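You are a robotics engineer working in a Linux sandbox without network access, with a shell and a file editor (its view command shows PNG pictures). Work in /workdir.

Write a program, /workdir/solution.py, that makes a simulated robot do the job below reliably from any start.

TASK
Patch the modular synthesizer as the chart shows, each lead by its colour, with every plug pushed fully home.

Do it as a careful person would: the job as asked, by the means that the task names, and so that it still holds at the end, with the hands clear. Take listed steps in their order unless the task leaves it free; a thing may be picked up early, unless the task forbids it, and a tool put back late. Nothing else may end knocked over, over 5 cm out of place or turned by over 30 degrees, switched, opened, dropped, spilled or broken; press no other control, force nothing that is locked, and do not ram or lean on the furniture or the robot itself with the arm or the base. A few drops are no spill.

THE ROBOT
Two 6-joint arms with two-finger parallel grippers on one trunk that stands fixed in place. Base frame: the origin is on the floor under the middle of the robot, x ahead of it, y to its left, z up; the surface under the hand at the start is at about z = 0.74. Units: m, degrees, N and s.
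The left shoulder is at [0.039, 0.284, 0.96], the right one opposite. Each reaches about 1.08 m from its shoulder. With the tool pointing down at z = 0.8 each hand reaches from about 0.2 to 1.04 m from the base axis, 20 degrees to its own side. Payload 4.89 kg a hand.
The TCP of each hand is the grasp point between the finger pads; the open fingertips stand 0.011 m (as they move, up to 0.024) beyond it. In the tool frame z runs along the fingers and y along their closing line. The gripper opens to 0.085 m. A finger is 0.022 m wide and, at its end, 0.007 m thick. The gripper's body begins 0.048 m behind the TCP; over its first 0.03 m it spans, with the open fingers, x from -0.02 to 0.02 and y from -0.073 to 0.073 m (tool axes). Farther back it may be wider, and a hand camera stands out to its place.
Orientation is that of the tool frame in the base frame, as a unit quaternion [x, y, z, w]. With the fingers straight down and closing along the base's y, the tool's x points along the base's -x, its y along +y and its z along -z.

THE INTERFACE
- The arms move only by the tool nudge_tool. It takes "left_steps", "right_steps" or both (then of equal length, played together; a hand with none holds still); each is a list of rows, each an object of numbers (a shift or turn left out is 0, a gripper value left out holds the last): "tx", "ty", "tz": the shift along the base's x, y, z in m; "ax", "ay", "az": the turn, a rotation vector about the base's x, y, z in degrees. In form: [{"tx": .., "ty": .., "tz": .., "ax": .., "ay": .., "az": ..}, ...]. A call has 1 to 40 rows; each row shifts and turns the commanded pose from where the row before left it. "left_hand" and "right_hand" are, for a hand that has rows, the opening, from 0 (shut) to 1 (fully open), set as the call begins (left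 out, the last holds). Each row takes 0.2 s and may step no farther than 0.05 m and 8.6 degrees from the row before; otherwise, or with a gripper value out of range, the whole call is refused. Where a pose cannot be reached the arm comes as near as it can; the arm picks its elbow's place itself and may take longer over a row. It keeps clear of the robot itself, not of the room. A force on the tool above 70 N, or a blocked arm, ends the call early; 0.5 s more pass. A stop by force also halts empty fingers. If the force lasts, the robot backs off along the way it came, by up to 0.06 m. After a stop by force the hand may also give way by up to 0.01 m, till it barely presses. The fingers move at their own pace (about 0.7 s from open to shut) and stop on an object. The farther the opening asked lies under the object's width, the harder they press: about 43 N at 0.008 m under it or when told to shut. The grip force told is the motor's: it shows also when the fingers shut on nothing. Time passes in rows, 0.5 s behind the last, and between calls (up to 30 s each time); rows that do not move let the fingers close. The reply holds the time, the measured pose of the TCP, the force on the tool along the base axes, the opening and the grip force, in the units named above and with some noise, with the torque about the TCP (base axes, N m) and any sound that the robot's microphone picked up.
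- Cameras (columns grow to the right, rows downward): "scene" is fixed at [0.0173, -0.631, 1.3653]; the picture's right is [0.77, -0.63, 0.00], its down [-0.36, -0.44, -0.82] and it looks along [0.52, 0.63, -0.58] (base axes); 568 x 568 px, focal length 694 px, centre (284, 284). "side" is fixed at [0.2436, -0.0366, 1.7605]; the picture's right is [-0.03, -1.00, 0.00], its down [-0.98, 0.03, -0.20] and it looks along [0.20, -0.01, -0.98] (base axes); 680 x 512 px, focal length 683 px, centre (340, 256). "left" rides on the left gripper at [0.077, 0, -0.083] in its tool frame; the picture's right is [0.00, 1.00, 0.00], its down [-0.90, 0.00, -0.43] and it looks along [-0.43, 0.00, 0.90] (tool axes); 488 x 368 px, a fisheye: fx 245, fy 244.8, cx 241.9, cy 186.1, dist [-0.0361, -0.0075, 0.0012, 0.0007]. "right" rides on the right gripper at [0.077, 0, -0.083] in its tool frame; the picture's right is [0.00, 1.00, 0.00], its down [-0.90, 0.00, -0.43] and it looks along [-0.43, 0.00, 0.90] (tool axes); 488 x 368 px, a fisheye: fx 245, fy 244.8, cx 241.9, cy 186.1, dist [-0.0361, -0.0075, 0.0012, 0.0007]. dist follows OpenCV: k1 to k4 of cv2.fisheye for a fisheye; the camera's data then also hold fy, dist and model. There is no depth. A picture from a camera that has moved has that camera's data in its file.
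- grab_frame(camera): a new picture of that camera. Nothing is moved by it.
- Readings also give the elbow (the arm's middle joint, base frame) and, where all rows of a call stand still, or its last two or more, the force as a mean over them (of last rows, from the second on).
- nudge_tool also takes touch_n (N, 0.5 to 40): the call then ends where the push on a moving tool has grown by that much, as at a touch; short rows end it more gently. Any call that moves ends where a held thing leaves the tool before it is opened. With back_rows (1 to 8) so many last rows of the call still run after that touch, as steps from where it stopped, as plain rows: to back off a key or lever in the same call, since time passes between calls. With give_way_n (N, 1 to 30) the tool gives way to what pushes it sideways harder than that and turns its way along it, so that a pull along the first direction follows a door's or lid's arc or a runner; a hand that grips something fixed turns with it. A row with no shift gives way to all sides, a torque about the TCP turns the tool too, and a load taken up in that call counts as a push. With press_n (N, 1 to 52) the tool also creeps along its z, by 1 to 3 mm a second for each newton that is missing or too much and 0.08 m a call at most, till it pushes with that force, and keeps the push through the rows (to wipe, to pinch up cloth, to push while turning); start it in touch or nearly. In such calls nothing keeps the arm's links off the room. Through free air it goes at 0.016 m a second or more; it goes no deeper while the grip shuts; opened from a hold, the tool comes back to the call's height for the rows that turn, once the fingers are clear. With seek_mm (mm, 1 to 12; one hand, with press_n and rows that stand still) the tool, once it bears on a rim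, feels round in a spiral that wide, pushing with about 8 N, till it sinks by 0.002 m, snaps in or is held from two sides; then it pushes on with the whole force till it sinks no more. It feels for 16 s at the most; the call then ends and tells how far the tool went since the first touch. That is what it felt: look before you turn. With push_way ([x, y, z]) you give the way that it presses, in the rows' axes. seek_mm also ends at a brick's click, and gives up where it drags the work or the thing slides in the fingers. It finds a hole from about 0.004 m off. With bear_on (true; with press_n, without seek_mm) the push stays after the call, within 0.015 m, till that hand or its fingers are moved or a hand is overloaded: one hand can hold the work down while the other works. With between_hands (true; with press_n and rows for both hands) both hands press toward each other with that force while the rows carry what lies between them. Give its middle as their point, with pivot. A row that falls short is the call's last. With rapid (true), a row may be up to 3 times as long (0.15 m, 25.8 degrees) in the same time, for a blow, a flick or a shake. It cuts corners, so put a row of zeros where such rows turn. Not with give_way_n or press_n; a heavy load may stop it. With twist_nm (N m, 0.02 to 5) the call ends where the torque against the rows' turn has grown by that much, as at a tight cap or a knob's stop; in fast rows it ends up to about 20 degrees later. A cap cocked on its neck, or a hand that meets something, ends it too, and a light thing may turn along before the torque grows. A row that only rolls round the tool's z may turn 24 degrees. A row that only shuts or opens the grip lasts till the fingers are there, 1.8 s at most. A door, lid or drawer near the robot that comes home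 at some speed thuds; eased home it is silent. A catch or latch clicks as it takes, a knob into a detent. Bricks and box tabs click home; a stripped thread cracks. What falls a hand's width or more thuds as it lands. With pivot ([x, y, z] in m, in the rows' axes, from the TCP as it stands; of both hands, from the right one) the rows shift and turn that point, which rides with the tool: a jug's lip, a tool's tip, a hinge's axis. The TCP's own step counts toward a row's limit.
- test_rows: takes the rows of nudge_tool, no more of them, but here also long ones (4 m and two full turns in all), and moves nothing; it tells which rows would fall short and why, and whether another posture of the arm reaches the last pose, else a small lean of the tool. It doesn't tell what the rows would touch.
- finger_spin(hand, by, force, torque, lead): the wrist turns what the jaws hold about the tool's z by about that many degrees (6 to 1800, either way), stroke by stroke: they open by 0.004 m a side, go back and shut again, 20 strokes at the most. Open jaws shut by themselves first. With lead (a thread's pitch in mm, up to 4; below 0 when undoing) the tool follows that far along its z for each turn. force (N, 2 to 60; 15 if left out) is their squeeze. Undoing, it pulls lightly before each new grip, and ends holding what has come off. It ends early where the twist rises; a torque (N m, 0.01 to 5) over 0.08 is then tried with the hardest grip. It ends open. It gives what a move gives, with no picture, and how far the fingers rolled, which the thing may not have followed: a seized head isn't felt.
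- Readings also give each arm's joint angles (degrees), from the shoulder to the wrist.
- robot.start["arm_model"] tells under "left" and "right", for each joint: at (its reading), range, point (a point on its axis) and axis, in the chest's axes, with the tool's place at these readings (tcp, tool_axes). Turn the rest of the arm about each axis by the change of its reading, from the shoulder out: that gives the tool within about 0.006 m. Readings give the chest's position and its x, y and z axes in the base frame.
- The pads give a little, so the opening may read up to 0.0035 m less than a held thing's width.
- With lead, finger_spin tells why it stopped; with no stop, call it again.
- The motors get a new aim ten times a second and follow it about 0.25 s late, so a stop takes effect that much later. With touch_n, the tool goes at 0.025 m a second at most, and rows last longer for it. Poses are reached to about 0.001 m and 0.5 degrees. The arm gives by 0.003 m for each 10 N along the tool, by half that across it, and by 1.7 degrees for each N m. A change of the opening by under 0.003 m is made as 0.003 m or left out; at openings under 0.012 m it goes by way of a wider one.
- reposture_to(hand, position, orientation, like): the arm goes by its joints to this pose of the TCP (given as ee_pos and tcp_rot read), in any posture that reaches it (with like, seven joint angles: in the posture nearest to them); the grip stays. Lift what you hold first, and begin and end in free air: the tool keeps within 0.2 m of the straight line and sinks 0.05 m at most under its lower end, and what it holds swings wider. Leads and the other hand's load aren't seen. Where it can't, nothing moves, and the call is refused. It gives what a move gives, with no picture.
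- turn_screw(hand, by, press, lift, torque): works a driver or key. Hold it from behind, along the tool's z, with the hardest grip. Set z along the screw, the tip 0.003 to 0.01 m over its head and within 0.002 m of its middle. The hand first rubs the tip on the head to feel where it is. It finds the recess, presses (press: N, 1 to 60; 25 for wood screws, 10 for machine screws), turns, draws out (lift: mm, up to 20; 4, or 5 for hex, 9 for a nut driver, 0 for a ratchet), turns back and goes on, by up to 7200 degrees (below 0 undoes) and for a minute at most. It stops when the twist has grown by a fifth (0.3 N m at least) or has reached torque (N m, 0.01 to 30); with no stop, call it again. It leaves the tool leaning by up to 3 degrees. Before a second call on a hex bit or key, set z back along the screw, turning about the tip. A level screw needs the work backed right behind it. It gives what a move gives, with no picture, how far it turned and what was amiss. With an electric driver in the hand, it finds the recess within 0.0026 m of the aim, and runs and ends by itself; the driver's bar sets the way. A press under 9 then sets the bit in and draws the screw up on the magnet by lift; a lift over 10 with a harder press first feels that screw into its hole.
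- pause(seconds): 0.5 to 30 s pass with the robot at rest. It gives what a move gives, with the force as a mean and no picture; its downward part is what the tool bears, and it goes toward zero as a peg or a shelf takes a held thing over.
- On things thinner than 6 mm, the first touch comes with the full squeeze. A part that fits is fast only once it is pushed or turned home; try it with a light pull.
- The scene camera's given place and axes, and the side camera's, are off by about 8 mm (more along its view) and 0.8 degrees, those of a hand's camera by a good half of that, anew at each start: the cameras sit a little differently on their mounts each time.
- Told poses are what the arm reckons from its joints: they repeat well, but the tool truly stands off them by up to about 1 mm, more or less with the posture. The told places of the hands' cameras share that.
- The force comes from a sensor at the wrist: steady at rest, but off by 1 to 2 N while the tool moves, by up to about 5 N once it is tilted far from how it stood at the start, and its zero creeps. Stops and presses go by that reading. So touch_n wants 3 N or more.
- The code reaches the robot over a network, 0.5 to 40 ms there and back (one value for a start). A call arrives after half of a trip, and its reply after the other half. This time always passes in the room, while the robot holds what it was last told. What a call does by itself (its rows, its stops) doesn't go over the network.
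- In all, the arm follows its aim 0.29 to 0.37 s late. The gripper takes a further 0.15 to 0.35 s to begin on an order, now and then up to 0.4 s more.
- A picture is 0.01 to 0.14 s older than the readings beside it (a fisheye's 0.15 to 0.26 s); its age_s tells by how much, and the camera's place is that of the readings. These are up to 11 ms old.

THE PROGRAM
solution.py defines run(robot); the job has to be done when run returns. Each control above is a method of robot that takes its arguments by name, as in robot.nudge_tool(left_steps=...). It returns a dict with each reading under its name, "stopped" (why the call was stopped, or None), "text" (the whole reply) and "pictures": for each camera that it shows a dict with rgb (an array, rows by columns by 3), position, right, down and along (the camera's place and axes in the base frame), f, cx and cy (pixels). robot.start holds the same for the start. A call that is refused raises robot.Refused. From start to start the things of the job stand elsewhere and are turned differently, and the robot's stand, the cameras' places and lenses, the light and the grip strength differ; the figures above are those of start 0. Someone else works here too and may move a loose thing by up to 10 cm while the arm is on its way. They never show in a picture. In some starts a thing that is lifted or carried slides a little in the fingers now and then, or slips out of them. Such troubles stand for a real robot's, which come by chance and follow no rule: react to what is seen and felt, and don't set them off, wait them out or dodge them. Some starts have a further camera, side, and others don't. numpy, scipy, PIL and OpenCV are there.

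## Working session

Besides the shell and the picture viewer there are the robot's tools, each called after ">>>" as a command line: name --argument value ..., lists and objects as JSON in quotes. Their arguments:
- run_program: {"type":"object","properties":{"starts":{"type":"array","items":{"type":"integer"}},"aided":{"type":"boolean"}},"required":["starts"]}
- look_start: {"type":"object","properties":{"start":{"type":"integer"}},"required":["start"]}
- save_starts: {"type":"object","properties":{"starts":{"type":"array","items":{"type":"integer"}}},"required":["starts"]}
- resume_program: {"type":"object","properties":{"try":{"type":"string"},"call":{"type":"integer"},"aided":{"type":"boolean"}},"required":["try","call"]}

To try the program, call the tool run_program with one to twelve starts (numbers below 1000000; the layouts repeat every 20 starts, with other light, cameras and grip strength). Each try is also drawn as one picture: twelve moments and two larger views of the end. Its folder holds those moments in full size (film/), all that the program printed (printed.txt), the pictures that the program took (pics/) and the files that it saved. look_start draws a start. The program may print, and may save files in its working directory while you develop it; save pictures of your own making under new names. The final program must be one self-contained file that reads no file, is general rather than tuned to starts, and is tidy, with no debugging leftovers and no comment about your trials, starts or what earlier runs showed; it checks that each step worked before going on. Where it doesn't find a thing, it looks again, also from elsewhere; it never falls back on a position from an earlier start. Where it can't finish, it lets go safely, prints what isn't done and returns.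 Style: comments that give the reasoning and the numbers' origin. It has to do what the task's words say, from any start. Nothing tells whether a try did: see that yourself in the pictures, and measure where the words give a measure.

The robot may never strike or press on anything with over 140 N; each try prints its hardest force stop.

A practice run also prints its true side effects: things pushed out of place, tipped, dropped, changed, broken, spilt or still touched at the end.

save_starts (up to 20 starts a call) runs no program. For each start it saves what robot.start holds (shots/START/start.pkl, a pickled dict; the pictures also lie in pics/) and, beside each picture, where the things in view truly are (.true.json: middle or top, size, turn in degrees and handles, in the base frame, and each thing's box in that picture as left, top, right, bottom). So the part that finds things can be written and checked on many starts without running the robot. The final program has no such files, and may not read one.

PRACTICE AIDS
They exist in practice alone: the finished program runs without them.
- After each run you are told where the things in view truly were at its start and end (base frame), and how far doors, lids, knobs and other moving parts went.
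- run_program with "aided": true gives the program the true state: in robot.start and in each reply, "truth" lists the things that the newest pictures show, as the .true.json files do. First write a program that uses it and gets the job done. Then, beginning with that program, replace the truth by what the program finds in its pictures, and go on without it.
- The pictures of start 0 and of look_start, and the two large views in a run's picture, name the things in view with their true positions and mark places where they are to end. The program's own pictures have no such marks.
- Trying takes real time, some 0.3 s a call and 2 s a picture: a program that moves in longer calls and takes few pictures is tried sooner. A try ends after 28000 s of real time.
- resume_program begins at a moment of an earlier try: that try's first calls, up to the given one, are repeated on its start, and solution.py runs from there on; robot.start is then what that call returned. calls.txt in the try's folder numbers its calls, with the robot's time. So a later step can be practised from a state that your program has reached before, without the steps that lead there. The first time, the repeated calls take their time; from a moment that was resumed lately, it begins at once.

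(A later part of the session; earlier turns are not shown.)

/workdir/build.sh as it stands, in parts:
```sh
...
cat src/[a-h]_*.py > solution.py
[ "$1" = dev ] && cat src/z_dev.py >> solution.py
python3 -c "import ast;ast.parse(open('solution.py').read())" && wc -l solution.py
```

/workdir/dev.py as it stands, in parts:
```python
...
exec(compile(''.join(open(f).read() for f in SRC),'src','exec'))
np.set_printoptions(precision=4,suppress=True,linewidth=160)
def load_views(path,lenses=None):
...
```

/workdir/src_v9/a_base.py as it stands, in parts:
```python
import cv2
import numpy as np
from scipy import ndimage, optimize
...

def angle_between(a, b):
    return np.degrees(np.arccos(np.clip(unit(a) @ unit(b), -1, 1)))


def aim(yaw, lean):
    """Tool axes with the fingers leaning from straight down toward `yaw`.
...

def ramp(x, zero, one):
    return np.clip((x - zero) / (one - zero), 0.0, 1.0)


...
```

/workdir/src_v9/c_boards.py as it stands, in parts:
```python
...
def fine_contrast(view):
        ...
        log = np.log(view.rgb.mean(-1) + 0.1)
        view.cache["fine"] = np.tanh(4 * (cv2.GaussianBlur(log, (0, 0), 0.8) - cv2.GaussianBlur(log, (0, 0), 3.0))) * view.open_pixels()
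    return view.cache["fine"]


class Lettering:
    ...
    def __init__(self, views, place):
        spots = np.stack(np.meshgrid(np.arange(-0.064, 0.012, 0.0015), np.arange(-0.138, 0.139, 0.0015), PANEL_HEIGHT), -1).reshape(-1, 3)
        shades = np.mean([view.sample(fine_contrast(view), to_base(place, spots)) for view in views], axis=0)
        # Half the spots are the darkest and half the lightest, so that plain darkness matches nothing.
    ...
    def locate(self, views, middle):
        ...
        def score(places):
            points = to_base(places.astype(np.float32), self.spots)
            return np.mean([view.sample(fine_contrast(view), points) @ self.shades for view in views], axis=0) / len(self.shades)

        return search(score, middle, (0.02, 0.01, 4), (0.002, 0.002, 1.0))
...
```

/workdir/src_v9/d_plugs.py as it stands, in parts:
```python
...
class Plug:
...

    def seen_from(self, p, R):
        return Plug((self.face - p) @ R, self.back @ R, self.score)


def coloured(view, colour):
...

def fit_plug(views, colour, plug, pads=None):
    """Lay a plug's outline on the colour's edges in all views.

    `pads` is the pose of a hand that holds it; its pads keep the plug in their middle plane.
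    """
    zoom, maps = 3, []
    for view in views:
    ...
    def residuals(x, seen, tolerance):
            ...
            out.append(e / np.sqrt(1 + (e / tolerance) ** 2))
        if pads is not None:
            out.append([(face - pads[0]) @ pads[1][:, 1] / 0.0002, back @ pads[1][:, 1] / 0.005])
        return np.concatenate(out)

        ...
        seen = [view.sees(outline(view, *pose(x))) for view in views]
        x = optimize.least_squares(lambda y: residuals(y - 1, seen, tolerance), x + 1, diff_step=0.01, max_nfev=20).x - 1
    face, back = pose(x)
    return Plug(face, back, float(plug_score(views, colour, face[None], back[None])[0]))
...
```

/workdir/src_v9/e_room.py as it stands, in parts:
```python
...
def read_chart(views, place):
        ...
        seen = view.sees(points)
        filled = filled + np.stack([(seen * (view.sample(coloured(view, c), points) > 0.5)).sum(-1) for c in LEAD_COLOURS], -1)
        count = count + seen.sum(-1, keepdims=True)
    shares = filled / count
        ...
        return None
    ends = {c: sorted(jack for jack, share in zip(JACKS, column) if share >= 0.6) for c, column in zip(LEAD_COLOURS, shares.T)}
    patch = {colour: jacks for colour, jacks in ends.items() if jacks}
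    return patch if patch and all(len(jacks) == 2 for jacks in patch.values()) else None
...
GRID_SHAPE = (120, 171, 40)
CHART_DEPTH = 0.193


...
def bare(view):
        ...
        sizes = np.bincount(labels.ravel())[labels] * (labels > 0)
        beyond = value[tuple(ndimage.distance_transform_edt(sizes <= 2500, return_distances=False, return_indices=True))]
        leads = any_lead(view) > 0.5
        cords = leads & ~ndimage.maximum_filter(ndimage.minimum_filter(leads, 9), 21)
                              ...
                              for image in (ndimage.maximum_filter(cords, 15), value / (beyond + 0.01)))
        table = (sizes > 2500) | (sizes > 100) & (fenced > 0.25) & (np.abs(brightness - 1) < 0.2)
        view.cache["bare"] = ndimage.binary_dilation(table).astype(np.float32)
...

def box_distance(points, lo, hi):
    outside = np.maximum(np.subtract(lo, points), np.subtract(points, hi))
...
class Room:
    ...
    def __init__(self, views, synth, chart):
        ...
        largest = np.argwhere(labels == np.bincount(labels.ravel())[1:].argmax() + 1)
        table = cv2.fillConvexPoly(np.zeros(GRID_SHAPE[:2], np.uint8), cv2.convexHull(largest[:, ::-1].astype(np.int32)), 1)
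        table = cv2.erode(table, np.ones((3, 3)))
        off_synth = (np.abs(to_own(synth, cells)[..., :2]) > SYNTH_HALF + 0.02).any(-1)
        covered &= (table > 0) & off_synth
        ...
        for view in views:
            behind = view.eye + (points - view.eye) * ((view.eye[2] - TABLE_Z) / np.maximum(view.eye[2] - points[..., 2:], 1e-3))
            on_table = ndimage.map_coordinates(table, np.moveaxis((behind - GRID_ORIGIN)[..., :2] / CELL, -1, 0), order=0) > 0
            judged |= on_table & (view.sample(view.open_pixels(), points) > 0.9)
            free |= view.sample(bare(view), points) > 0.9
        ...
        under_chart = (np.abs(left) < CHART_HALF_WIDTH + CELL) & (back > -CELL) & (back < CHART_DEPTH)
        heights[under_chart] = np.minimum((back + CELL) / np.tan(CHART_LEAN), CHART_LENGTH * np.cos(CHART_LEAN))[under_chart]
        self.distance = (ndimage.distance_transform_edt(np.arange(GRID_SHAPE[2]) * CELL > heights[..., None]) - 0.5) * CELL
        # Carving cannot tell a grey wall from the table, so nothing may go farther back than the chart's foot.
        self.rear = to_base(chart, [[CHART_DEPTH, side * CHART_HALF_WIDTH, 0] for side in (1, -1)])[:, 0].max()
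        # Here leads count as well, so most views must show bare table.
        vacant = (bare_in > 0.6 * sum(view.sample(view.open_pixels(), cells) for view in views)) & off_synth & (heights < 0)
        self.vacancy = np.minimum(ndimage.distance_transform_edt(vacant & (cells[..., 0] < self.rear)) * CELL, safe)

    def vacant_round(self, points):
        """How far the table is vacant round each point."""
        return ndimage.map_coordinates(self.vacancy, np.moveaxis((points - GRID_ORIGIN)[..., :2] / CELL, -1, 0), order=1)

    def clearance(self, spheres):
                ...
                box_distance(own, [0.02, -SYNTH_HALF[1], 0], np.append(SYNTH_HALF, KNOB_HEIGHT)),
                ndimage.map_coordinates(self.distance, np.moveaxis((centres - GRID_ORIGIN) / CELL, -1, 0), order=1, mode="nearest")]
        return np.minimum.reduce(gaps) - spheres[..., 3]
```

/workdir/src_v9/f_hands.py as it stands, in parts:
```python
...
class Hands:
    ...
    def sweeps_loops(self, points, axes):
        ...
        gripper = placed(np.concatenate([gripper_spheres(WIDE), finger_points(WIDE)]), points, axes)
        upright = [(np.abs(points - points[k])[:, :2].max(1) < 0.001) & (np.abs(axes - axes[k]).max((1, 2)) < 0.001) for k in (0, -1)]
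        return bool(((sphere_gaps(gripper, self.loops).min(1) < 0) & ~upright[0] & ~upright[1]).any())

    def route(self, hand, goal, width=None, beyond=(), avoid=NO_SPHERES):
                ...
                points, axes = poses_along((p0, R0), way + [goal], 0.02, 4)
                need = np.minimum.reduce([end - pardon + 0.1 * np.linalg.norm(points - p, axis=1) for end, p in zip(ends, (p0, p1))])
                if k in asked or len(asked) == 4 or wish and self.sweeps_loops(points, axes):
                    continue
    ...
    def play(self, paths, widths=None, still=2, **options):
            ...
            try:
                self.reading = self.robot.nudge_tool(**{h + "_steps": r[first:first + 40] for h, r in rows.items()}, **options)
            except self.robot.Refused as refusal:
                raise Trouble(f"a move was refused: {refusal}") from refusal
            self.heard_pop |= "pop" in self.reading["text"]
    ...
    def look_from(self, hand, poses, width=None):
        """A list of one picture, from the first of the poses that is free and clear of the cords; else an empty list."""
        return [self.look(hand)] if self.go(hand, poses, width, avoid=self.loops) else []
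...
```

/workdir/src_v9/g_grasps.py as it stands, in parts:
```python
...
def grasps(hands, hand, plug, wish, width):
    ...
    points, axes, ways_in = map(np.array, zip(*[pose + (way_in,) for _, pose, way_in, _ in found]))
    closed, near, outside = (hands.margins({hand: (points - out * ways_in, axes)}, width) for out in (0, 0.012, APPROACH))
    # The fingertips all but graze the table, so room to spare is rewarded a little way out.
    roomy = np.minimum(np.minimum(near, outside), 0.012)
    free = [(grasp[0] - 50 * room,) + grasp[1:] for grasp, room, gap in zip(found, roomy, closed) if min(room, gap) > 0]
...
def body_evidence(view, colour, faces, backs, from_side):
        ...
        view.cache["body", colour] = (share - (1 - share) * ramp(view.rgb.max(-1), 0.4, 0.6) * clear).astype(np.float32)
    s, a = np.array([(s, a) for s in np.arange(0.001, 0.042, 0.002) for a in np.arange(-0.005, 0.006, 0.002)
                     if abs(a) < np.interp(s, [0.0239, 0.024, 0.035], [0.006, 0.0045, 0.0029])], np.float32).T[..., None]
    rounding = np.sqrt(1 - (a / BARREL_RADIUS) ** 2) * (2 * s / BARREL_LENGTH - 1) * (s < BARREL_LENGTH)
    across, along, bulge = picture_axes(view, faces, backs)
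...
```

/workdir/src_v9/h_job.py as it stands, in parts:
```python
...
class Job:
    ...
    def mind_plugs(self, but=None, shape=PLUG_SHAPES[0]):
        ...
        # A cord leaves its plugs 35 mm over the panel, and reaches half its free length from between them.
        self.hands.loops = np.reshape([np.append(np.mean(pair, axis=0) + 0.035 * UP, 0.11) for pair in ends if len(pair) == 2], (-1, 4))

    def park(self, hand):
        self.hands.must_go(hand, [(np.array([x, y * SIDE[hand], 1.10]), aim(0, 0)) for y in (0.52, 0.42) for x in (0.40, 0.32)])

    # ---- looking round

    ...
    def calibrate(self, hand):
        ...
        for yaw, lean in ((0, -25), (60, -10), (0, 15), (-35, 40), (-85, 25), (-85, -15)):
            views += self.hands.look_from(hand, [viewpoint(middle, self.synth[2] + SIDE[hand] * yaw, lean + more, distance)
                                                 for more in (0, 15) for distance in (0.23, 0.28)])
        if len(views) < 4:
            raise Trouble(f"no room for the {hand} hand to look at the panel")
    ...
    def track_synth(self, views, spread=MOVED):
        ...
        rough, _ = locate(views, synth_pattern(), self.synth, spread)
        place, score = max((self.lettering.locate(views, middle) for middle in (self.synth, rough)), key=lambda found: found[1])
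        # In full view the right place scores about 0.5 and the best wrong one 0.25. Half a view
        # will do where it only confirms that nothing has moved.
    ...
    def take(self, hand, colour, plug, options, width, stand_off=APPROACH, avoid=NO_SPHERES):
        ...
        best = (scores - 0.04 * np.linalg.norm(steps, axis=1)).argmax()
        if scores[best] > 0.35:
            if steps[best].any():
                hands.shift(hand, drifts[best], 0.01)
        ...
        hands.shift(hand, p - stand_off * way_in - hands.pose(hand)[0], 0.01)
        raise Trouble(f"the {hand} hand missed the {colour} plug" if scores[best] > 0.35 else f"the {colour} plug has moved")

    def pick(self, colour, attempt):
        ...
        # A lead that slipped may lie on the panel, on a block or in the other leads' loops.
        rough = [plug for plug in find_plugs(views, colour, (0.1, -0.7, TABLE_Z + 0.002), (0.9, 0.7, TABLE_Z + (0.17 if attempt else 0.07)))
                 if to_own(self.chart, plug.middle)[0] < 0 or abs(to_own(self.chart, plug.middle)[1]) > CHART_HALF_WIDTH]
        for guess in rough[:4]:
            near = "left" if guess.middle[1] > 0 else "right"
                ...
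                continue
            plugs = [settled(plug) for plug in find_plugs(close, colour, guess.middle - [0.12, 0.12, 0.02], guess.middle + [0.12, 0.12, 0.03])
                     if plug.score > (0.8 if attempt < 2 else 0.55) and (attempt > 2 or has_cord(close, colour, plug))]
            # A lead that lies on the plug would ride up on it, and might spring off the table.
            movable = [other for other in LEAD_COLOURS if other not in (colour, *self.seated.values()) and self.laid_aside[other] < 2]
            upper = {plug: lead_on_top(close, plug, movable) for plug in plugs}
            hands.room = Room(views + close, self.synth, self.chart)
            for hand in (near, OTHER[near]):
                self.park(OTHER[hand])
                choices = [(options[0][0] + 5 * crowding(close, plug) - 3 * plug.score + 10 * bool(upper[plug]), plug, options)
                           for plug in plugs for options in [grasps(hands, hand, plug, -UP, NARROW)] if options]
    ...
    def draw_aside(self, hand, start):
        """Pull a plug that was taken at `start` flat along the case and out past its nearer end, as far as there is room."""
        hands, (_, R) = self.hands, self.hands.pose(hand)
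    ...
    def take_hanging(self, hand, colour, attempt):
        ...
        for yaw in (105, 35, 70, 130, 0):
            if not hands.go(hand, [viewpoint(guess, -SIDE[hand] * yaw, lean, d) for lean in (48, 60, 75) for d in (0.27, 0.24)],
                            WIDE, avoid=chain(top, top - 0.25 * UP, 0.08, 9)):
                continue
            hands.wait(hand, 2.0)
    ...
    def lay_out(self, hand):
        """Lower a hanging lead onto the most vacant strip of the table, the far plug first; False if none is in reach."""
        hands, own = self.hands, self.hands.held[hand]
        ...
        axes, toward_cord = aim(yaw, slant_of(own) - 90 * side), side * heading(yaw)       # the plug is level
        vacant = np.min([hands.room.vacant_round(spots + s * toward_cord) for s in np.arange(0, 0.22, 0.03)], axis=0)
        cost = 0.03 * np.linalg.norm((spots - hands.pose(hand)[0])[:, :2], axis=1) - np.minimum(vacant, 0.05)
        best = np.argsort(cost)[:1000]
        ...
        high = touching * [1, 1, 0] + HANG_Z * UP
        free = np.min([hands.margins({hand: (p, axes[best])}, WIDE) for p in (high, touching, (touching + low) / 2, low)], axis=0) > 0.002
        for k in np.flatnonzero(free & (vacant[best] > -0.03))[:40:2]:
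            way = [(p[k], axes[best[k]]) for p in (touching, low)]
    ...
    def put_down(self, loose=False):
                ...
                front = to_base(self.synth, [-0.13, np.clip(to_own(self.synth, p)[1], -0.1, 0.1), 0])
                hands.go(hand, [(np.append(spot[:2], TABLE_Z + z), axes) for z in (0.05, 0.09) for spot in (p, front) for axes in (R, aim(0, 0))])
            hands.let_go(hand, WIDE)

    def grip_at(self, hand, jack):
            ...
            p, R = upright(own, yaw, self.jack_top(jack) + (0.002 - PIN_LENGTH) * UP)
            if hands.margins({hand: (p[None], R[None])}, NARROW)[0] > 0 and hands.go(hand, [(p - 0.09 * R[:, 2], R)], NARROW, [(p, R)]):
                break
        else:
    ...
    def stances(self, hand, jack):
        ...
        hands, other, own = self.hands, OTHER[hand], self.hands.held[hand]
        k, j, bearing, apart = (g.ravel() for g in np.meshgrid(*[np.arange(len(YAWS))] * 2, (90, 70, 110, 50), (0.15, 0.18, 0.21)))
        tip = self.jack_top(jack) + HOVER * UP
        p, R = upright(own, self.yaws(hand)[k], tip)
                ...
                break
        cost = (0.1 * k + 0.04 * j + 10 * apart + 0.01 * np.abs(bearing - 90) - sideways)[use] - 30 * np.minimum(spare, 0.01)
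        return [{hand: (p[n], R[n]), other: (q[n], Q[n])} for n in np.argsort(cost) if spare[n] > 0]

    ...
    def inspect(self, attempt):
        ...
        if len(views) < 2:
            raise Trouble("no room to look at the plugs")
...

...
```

```bash
cd /workdir && cat > tidy1.py <<'EOF'
def sub(p,pairs):
    s=open(p).read()
    for a,b in pairs:
        assert s.count(a)==1,(p,s.count(a),a)
        s=s.replace(a,b)
    open(p,'w').write(s)

sub('src/a_base.py',[
('import cv2\n','''"""Patch a modular synthesizer as its chart shows, with two arms and their hand cameras.

The cameras are first calibrated on the panel's jacks, the chart is read, and the things on the
table are carved out as obstacles. Then, lead by lead: one hand lifts a plug, the other takes the
plug that hangs below it, and both carry the slack lead over the panel, since a springy cord
would otherwise throw its loose end against the case. Each camera measures how the plug sits in
the other hand, and each plug is pushed till it snaps home. At the end every plug is looked at.

Lengths are in metres and in the base frame unless a name says otherwise. A pose is a pair
(position, matrix whose columns are the tool's axes).
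"""
import cv2
'''),
('''def angle_between(a, b):
    return np.degrees(np.arccos(np.clip(unit(a) @ unit(b), -1, 1)))


''',''),
('''def ramp(x, zero, one):
''','''def ramp(x, zero, one):
    """0 at `zero` and beyond, 1 at `one` and beyond, and linear between them."""
'''),
])
sub('src/c_boards.py',[
('''        view.cache["fine"] = np.tanh(4 * (cv2.GaussianBlur(log, (0, 0), 0.8) - cv2.GaussianBlur(log, (0, 0), 3.0))) * view.open_pixels()
''','''        detail = cv2.GaussianBlur(log, (0, 0), 0.8) - cv2.GaussianBlur(log, (0, 0), 3.0)
        view.cache["fine"] = np.tanh(4 * detail) * view.open_pixels()
'''),
('''        spots = np.stack(np.meshgrid(np.arange(-0.064, 0.012, 0.0015), np.arange(-0.138, 0.139, 0.0015), PANEL_HEIGHT), -1).reshape(-1, 3)
''','''        back, left = np.arange(-0.064, 0.012, 0.0015), np.arange(-0.138, 0.139, 0.0015)     # in front of the knobs
        spots = np.stack(np.meshgrid(back, left, PANEL_HEIGHT), -1).reshape(-1, 3)
'''),
('''            return np.mean([view.sample(fine_contrast(view), points) @ self.shades for view in views], axis=0) / len(self.shades)
''','''            matches = [view.sample(fine_contrast(view), points) @ self.shades for view in views]
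            return np.mean(matches, axis=0) / len(self.shades)
'''),
])
sub('src/d_plugs.py',[
('''
    def seen_from(self, p, R):
        return Plug((self.face - p) @ R, self.back @ R, self.score)
''',''),
('''        x = optimize.least_squares(lambda y: residuals(y - 1, seen, tolerance), x + 1, diff_step=0.01, max_nfev=20).x - 1
''','''        # The solver's trial steps are relative to the unknowns, so these are kept near 1 and not near 0.
        fit = optimize.least_squares(lambda y: residuals(y - 1, seen, tolerance), x + 1, diff_step=0.01, max_nfev=20)
        x = fit.x - 1
'''),
('''def fit_plug(views, colour, plug, pads=None):
    """Lay a plug's outline on the colour's edges in all views.

    `pads` is the pose of a hand that holds it; its pads keep the plug in their middle plane.
    """
''','''def fit_plug(views, colour, plug):
    """Lay a plug's outline on the colour's edges in all views."""
'''),
('''        if pads is not None:
            out.append([(face - pads[0]) @ pads[1][:, 1] / 0.0002, back @ pads[1][:, 1] / 0.005])
''',''),
])
sub('src/e_room.py',[
('''        filled = filled + np.stack([(seen * (view.sample(coloured(view, c), points) > 0.5)).sum(-1) for c in LEAD_COLOURS], -1)
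''','''        hits = [seen * (view.sample(coloured(view, colour), points) > 0.5) for colour in LEAD_COLOURS]
        filled = filled + np.stack(hits, -1).sum(-2)
'''),
('''    ends = {c: sorted(jack for jack, share in zip(JACKS, column) if share >= 0.6) for c, column in zip(LEAD_COLOURS, shares.T)}
''','''    ends = {colour: sorted(jack for jack, share in zip(JACKS, column) if share >= 0.6)
            for colour, column in zip(LEAD_COLOURS, shares.T)}
'''),
('''        beyond = value[tuple(ndimage.distance_transform_edt(sizes <= 2500, return_distances=False, return_indices=True))]
''','''        wide = sizes > 2500     # pixels; a bottle's label has fewer even from close by
        beyond = value[tuple(ndimage.distance_transform_edt(~wide, return_distances=False, return_indices=True))]
'''),
('table = (sizes > 2500) | (sizes > 100)','table = wide | (sizes > 100)'),
('''        table = cv2.fillConvexPoly(np.zeros(GRID_SHAPE[:2], np.uint8), cv2.convexHull(largest[:, ::-1].astype(np.int32)), 1)
        table = cv2.erode(table, np.ones((3, 3)))
''','''        hull = cv2.convexHull(largest[:, ::-1].astype(np.int32))
        table = cv2.erode(cv2.fillConvexPoly(np.zeros(GRID_SHAPE[:2], np.uint8), hull, 1), np.ones((3, 3)))
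'''),
('''            behind = view.eye + (points - view.eye) * ((view.eye[2] - TABLE_Z) / np.maximum(view.eye[2] - points[..., 2:], 1e-3))
            on_table = ndimage.map_coordinates(table, np.moveaxis((behind - GRID_ORIGIN)[..., :2] / CELL, -1, 0), order=0) > 0
''','''            stretch = (view.eye[2] - TABLE_Z) / np.maximum(view.eye[2] - points[..., 2:], 1e-3)
            on_table = grid_value(table, view.eye + (points - view.eye) * stretch, order=0) > 0
'''),
('''        heights[under_chart] = np.minimum((back + CELL) / np.tan(CHART_LEAN), CHART_LENGTH * np.cos(CHART_LEAN))[under_chart]
        self.distance = (ndimage.distance_transform_edt(np.arange(GRID_SHAPE[2]) * CELL > heights[..., None]) - 0.5) * CELL
''','''        sloping = np.minimum((back + CELL) / np.tan(CHART_LEAN), CHART_LENGTH * np.cos(CHART_LEAN))
        heights[under_chart] = sloping[under_chart]
        air = np.arange(GRID_SHAPE[2]) * CELL > heights[..., None]
        self.distance = (ndimage.distance_transform_edt(air) - 0.5) * CELL
'''),
('''        # Here leads count as well, so most views must show bare table.
        vacant = (bare_in > 0.6 * sum(view.sample(view.open_pixels(), cells) for view in views)) & off_synth & (heights < 0)
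        self.vacancy = np.minimum(ndimage.distance_transform_edt(vacant & (cells[..., 0] < self.rear)) * CELL, safe)

    def vacant_round(self, points):
        """How far the table is vacant round each point."""
        return ndimage.map_coordinates(self.vacancy, np.moveaxis((points - GRID_ORIGIN)[..., :2] / CELL, -1, 0), order=1)
''','''        # How far the table is vacant round each cell. Here leads count as well, so most views must show bare table.
        seen_in = sum(view.sample(view.open_pixels(), cells) for view in views)
        vacant = (bare_in > 0.6 * seen_in) & off_synth & (heights < 0) & (cells[..., 0] < self.rear)
        self.vacancy = np.minimum(ndimage.distance_transform_edt(vacant) * CELL, safe)
'''),
('''                ndimage.map_coordinates(self.distance, np.moveaxis((centres - GRID_ORIGIN) / CELL, -1, 0), order=1, mode="nearest")]
''','''                grid_value(self.distance, centres, mode="nearest")]
'''),
('''def box_distance(''','''def grid_value(grid, points, order=1, mode="constant"):
    """The values of a plan of the table, or of a grid of the space over it, at these points."""
    indices = np.moveaxis((points - GRID_ORIGIN)[..., :grid.ndim] / CELL, -1, 0)
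    return ndimage.map_coordinates(grid, indices, order=order, mode=mode)


def box_distance('''),
('''CHART_DEPTH = 0.193
''','''CHART_DEPTH = 0.193     # from its front edge to the end of its prop
'''),
])
sub('src/f_hands.py',[
('''        upright = [(np.abs(points - points[k])[:, :2].max(1) < 0.001) & (np.abs(axes - axes[k]).max((1, 2)) < 0.001) for k in (0, -1)]
        return bool(((sphere_gaps(gripper, self.loops).min(1) < 0) & ~upright[0] & ~upright[1]).any())
''','''        rising, sinking = (np.maximum(np.abs(points - points[k])[:, :2].max(1), np.abs(axes - axes[k]).max((1, 2))) < 0.001
                           for k in (0, -1))
        return bool(((sphere_gaps(gripper, self.loops).min(1) < 0) & ~rising & ~sinking).any())
'''.replace('''        rising, sinking = (np.maximum(np.abs(points - points[k])[:, :2].max(1), np.abs(axes - axes[k]).max((1, 2))) < 0.001
                           for k in (0, -1))
''','''        bearing = np.column_stack([points[:, :2], axes.reshape(-1, 9)])     # all of a pose but its height
        rising, sinking = (np.abs(bearing - bearing[k]).max(1) < 0.001 for k in (0, -1))
''')),
('''                need = np.minimum.reduce([end - pardon + 0.1 * np.linalg.norm(points - p, axis=1) for end, p in zip(ends, (p0, p1))])
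''','''                need = np.minimum(*(end - pardon + 0.1 * np.linalg.norm(points - p, axis=1)
                                    for end, p in zip(ends, (p0, p1))))
'''),
('''            try:
                self.reading = self.robot.nudge_tool(**{h + "_steps": r[first:first + 40] for h, r in rows.items()}, **options)
''','''            steps = {hand + "_steps": own[first:first + 40] for hand, own in rows.items()}
            try:
                self.reading = self.robot.nudge_tool(**steps, **options)
'''),
('"""A list of one picture, from the first of the poses that is free and clear of the cords; else an empty list."""',
 '"""A list of one picture, from the first of the poses that is free and clear of the cords; else of none."""'),
])
sub('src/g_grasps.py',[
('''    closed, near, outside = (hands.margins({hand: (points - out * ways_in, axes)}, width) for out in (0, 0.012, APPROACH))
''','''    closed, near, outside = (hands.margins({hand: (points - out * ways_in, axes)}, width)
                             for out in (0, 0.012, APPROACH))
'''),
('''    s, a = np.array([(s, a) for s in np.arange(0.001, 0.042, 0.002) for a in np.arange(-0.005, 0.006, 0.002)
                     if abs(a) < np.interp(s, [0.0239, 0.024, 0.035], [0.006, 0.0045, 0.0029])], np.float32).T[..., None]
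''','''    spots = [(s, a) for s in np.arange(0.001, 0.042, 0.002) for a in np.arange(-0.005, 0.006, 0.002)
             if abs(a) < np.interp(s, [0.0239, 0.024, 0.035], [0.006, 0.0045, 0.0029])]
    s, a = np.array(spots, np.float32).T[..., None]
'''),
])
sub('src/h_job.py',[
('''        self.hands.loops = np.reshape([np.append(np.mean(pair, axis=0) + 0.035 * UP, 0.11) for pair in ends if len(pair) == 2], (-1, 4))
''','''        loops = [np.append(np.mean(pair, axis=0) + 0.035 * UP, 0.11) for pair in ends if len(pair) == 2]
        self.hands.loops = np.reshape(loops, (-1, 4))
'''),
('''        self.hands.must_go(hand, [(np.array([x, y * SIDE[hand], 1.10]), aim(0, 0)) for y in (0.52, 0.42) for x in (0.40, 0.32)])
''','''        self.hands.must_go(hand, [(np.array([x, y * SIDE[hand], 1.10]), aim(0, 0))
                                  for y in (0.52, 0.42) for x in (0.40, 0.32)])
'''),
('''            views += self.hands.look_from(hand, [viewpoint(middle, self.synth[2] + SIDE[hand] * yaw, lean + more, distance)
                                                 for more in (0, 15) for distance in (0.23, 0.28)])
''','''            poses = [viewpoint(middle, self.synth[2] + SIDE[hand] * yaw, lean + more, distance)
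                     for more in (0, 15) for distance in (0.23, 0.28)]
            views += self.hands.look_from(hand, poses)
'''),
('''        place, score = max((self.lettering.locate(views, middle) for middle in (self.synth, rough)), key=lambda found: found[1])
''','''        places = [self.lettering.locate(views, middle) for middle in (self.synth, rough)]
        place, score = max(places, key=lambda found: found[1])
'''),
('''        if scores[best] > 0.35:
            if steps''','''        in_sight = scores[best] > 0.35
        if in_sight:
            if steps'''),
('''if scores[best] > 0.35 else f"the {colour} plug has moved")''','''if in_sight else f"the {colour} plug has moved")'''),
('''        rough = [plug for plug in find_plugs(views, colour, (0.1, -0.7, TABLE_Z + 0.002), (0.9, 0.7, TABLE_Z + (0.17 if attempt else 0.07)))
                 if to_own(self.chart, plug.middle)[0] < 0 or abs(to_own(self.chart, plug.middle)[1]) > CHART_HALF_WIDTH]
''','''        highest = TABLE_Z + (0.17 if attempt else 0.07)
        rough = [plug for plug in find_plugs(views, colour, (0.1, -0.7, TABLE_Z + 0.002), (0.9, 0.7, highest))
                 for back, left, _ in [to_own(self.chart, plug.middle)] if back < 0 or abs(left) > CHART_HALF_WIDTH]
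'''),
('''            plugs = [settled(plug) for plug in find_plugs(close, colour, guess.middle - [0.12, 0.12, 0.02], guess.middle + [0.12, 0.12, 0.03])
''','''            found = find_plugs(close, colour, guess.middle - [0.12, 0.12, 0.02], guess.middle + [0.12, 0.12, 0.03])
            plugs = [settled(plug) for plug in found
'''),
('''            movable = [other for other in LEAD_COLOURS if other not in (colour, *self.seated.values()) and self.laid_aside[other] < 2]
''','''            movable = [other for other, times in self.laid_aside.items()
                       if times < 2 and other != colour and other not in self.seated.values()]
'''),
('''            hands.room = Room(views + close, self.synth, self.chart)
''','''            cost = {plug: 5 * crowding(close, plug) - 3 * plug.score + 10 * bool(upper[plug]) for plug in plugs}
            hands.room = Room(views + close, self.synth, self.chart)
'''),
('''(options[0][0] + 5 * crowding(close, plug) - 3 * plug.score + 10 * bool(upper[plug]), plug, options)''','''(cost[plug] + options[0][0], plug, options)'''),
('"""Pull a plug that was taken at `start` flat along the case and out past its nearer end, as far as there is room."""',
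 '"""Pull a plug that was taken at `start` flat along the case, as far past its nearer end as there is room."""'),
('''            if not hands.go(hand, [viewpoint(guess, -SIDE[hand] * yaw, lean, d) for lean in (48, 60, 75) for d in (0.27, 0.24)],
                            WIDE, avoid=chain(top, top - 0.25 * UP, 0.08, 9)):
''','''            poses = [viewpoint(guess, -SIDE[hand] * yaw, lean, d) for lean in (48, 60, 75) for d in (0.27, 0.24)]
            if not hands.go(hand, poses, WIDE, avoid=chain(top, top - 0.25 * UP, 0.08, 9)):
'''),
('"""Lower a hanging lead onto the most vacant strip of the table, the far plug first; False if none is in reach."""',
 '"""Lower a hanging lead onto the most vacant strip of the table, loose end first; False if none is in reach."""'),
('''        vacant = np.min([hands.room.vacant_round(spots + s * toward_cord) for s in np.arange(0, 0.22, 0.03)], axis=0)
''','''        strips = spots + np.arange(0, 0.22, 0.03)[:, None, None] * toward_cord
        vacant = grid_value(hands.room.vacancy, strips).min(0)
'''),
('''        free = np.min([hands.margins({hand: (p, axes[best])}, WIDE) for p in (high, touching, (touching + low) / 2, low)], axis=0) > 0.002
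''','''        spare = [hands.margins({hand: (p, axes[best])}, WIDE) for p in (high, touching, (touching + low) / 2, low)]
        free = np.min(spare, axis=0) > 0.002
'''),
('''                hands.go(hand, [(np.append(spot[:2], TABLE_Z + z), axes) for z in (0.05, 0.09) for spot in (p, front) for axes in (R, aim(0, 0))])
''','''                hands.go(hand, [(np.append(spot[:2], TABLE_Z + z), axes)
                                for z in (0.05, 0.09) for spot in (p, front) for axes in (R, aim(0, 0))])
'''),
('''            if hands.margins({hand: (p[None], R[None])}, NARROW)[0] > 0 and hands.go(hand, [(p - 0.09 * R[:, 2], R)], NARROW, [(p, R)]):
''','''            free = hands.margins({hand: (p[None], R[None])}, NARROW)[0] > 0
            if free and hands.go(hand, [(p - 0.09 * R[:, 2], R)], NARROW, [(p, R)]):
'''),
('''        k, j, bearing, apart = (g.ravel() for g in np.meshgrid(*[np.arange(len(YAWS))] * 2, (90, 70, 110, 50), (0.15, 0.18, 0.21)))
''','''        ranks = np.arange(len(YAWS))
        k, j, bearing, apart = (g.ravel() for g in np.meshgrid(ranks, ranks, (90, 70, 110, 50), (0.15, 0.18, 0.21)))
'''),
('''        cost = (0.1 * k + 0.04 * j + 10 * apart + 0.01 * np.abs(bearing - 90) - sideways)[use] - 30 * np.minimum(spare, 0.01)
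''','''        awkward = 0.1 * k + 0.04 * j + 10 * apart + 0.01 * np.abs(bearing - 90) - sideways
        cost = awkward[use] - 30 * np.minimum(spare, 0.01)
'''),
('''                views += hands.look_from(hand, [viewpoint(target, self.synth[2] + SIDE[hand] * (yaw + more + 10 * attempt), lean, distance)
                                                for distance in (0.26, 0.28, 0.31) for lean in (35, 20) for more in (0, 15, -15)])
''','''                poses = [viewpoint(target, self.synth[2] + SIDE[hand] * (yaw + more + 10 * attempt), lean, distance)
                         for distance in (0.26, 0.28, 0.31) for lean in (35, 20) for more in (0, 15, -15)]
                views += hands.look_from(hand, poses)
'''),
('''    spots = np.array([plug.face + s * plug.back + a * side * across - 0.003 * UP
                      for s in np.arange(0.010, 0.03, 0.003) for a in np.arange(0.011, 0.03, 0.002) for side in (-1, 1)])
    covered = [np.max([view.sample(coloured(view, colour), spots) for colour in LEAD_COLOURS], axis=0) for view in views]
''','''    spots = np.array([plug.face + s * plug.back + a * side * across - 0.003 * UP for side in (-1, 1)
                      for s in np.arange(0.010, 0.03, 0.003) for a in np.arange(0.011, 0.03, 0.002)])
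    covered = [view.sample(any_lead(view), spots) for view in views]
'''),
('''        if own[lifts > 0.012].mean() > 0.6 and np.max(list(shares.values())) < 0.45:      # else another lead is in the way
''','''        hidden = np.max(list(shares.values())) > 0.45       # by another lead
        if own[lifts > 0.012].mean() > 0.6 and not hidden:
'''),
('''            edge = np.linalg.norm(ndimage.gaussian_filter1d(view.sample(view.rgb, front).mean(1), 3, 0, order=1), axis=1)
''','''            colours = view.sample(view.rgb, front).mean(1)
            edge = np.linalg.norm(ndimage.gaussian_filter1d(colours, 3, 0, order=1), axis=1)
'''),
('''        print("Not done: " + (f"these leads are not in: {', '.join(left)}." if left else "not every plug was seen to be home."))
''','''        reason = f"these leads are not in: {', '.join(left)}" if left else "not every plug was seen to be home"
        print(f"Not done: {reason}.")
'''),
])
sub('src/z_dev.py',[("_SAID=[];","def angle_between(a,b): return np.degrees(np.arccos(np.clip(unit(a)@unit(b),-1,1)))\n_SAID=[];")])
sub('dev.py',[("np.set_printoptions","def angle_between(a,b): return np.degrees(np.arccos(np.clip(unit(a)@unit(b),-1,1)))\nnp.set_printoptions")])
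EOF
grep -n "pads=\|fit_plug(" src/*.py | cut -c1-150; python3 tidy1.py && ./build.sh && awk 'length($0)>120 {print FILENAME":"FNR":"$0}' src/[a-h]_*.py
```

```text
src/d_plugs.py:108:def fit_plug(views, colour, plug, pads=None):
src/d_plugs.py:164:            found.append(fit_plug(views, colour, Plug(faces[scores.argmax()], backs[scores.argmax()])))
1864 solution.py
```

```bash
cd /workdir && sed -i 's/# from its front edge to the end of its prop/# of its footprint/' src/e_room.py && cat > t12.py <<'EOF'
from dev import *
import types
old=types.ModuleType('old'); exec(''.join(open(f).read() for f in sorted(glob.glob('src_v9/[a-h]_*.py'))),old.__dict__)
vs,job=load_run('043_start726')
views=vs[39:48]
a=Room(views,job.synth,job.chart)
for v in views: v.refresh()
b=old.Room(views,job.synth,job.chart)
print(np.abs(a.distance-b.distance).max(),np.abs(a.vacancy-b.vacancy).max())
S=np.random.rand(50,7,4)*[1,1,.3,.02]+[0,-.5,.74,0]
print(np.abs(a.clearance(S)-b.clearance(S)).max(), np.abs(grid_value(a.vacancy,S[...,:3])-b.vacant_round(S[...,:3])).max())
print(read_chart(vs[:18],job.chart)==old.read_chart(vs[:18],job.chart),read_chart(vs[:18],job.chart))
P=find_plugs(views[-3:],'blue',(.3,-.3,.73),(.55,0,.78)); Q=old.find_plugs(views[-3:],'blue',(.3,-.3,.73),(.55,0,.78))
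print([(p.face-q.face,crowding(views[-3:],p),old.crowding(views[-3:],q)) for p,q in zip(P,Q)])
top=job.jack_top((1,'rear'))
print(standing_proud(vs[-6:],'red',top),old.standing_proud(vs[-6:],'red',top))
EOF
python3 t12.py; ./build.sh dev
```

```text
0.0 0.0
0.0 0.0
True {'red': [(1, 'rear'), (3, 'rear')], 'orange': [(3, 'front'), (4, 'front')], 'yellow': [(0, 'front'), (1, 'front')], 'green': [(0, 'rear'), (2, 'front')], 'blue': [(2, 'rear'), (4, 'rear')]}
[(array([0., 0., 0.]), 0.0, 0.0), (array([0., 0., 0.]), 0.11428571428571428, 0.11428571428571428), (array([0., 0., 0.]), 0.1, 0.1), (array([0., 0., 0.]), 0.02142857142857143, 0.02142857142857143)]
0.0025000000000000074 0.0025000000000000074
1973 solution.py
```

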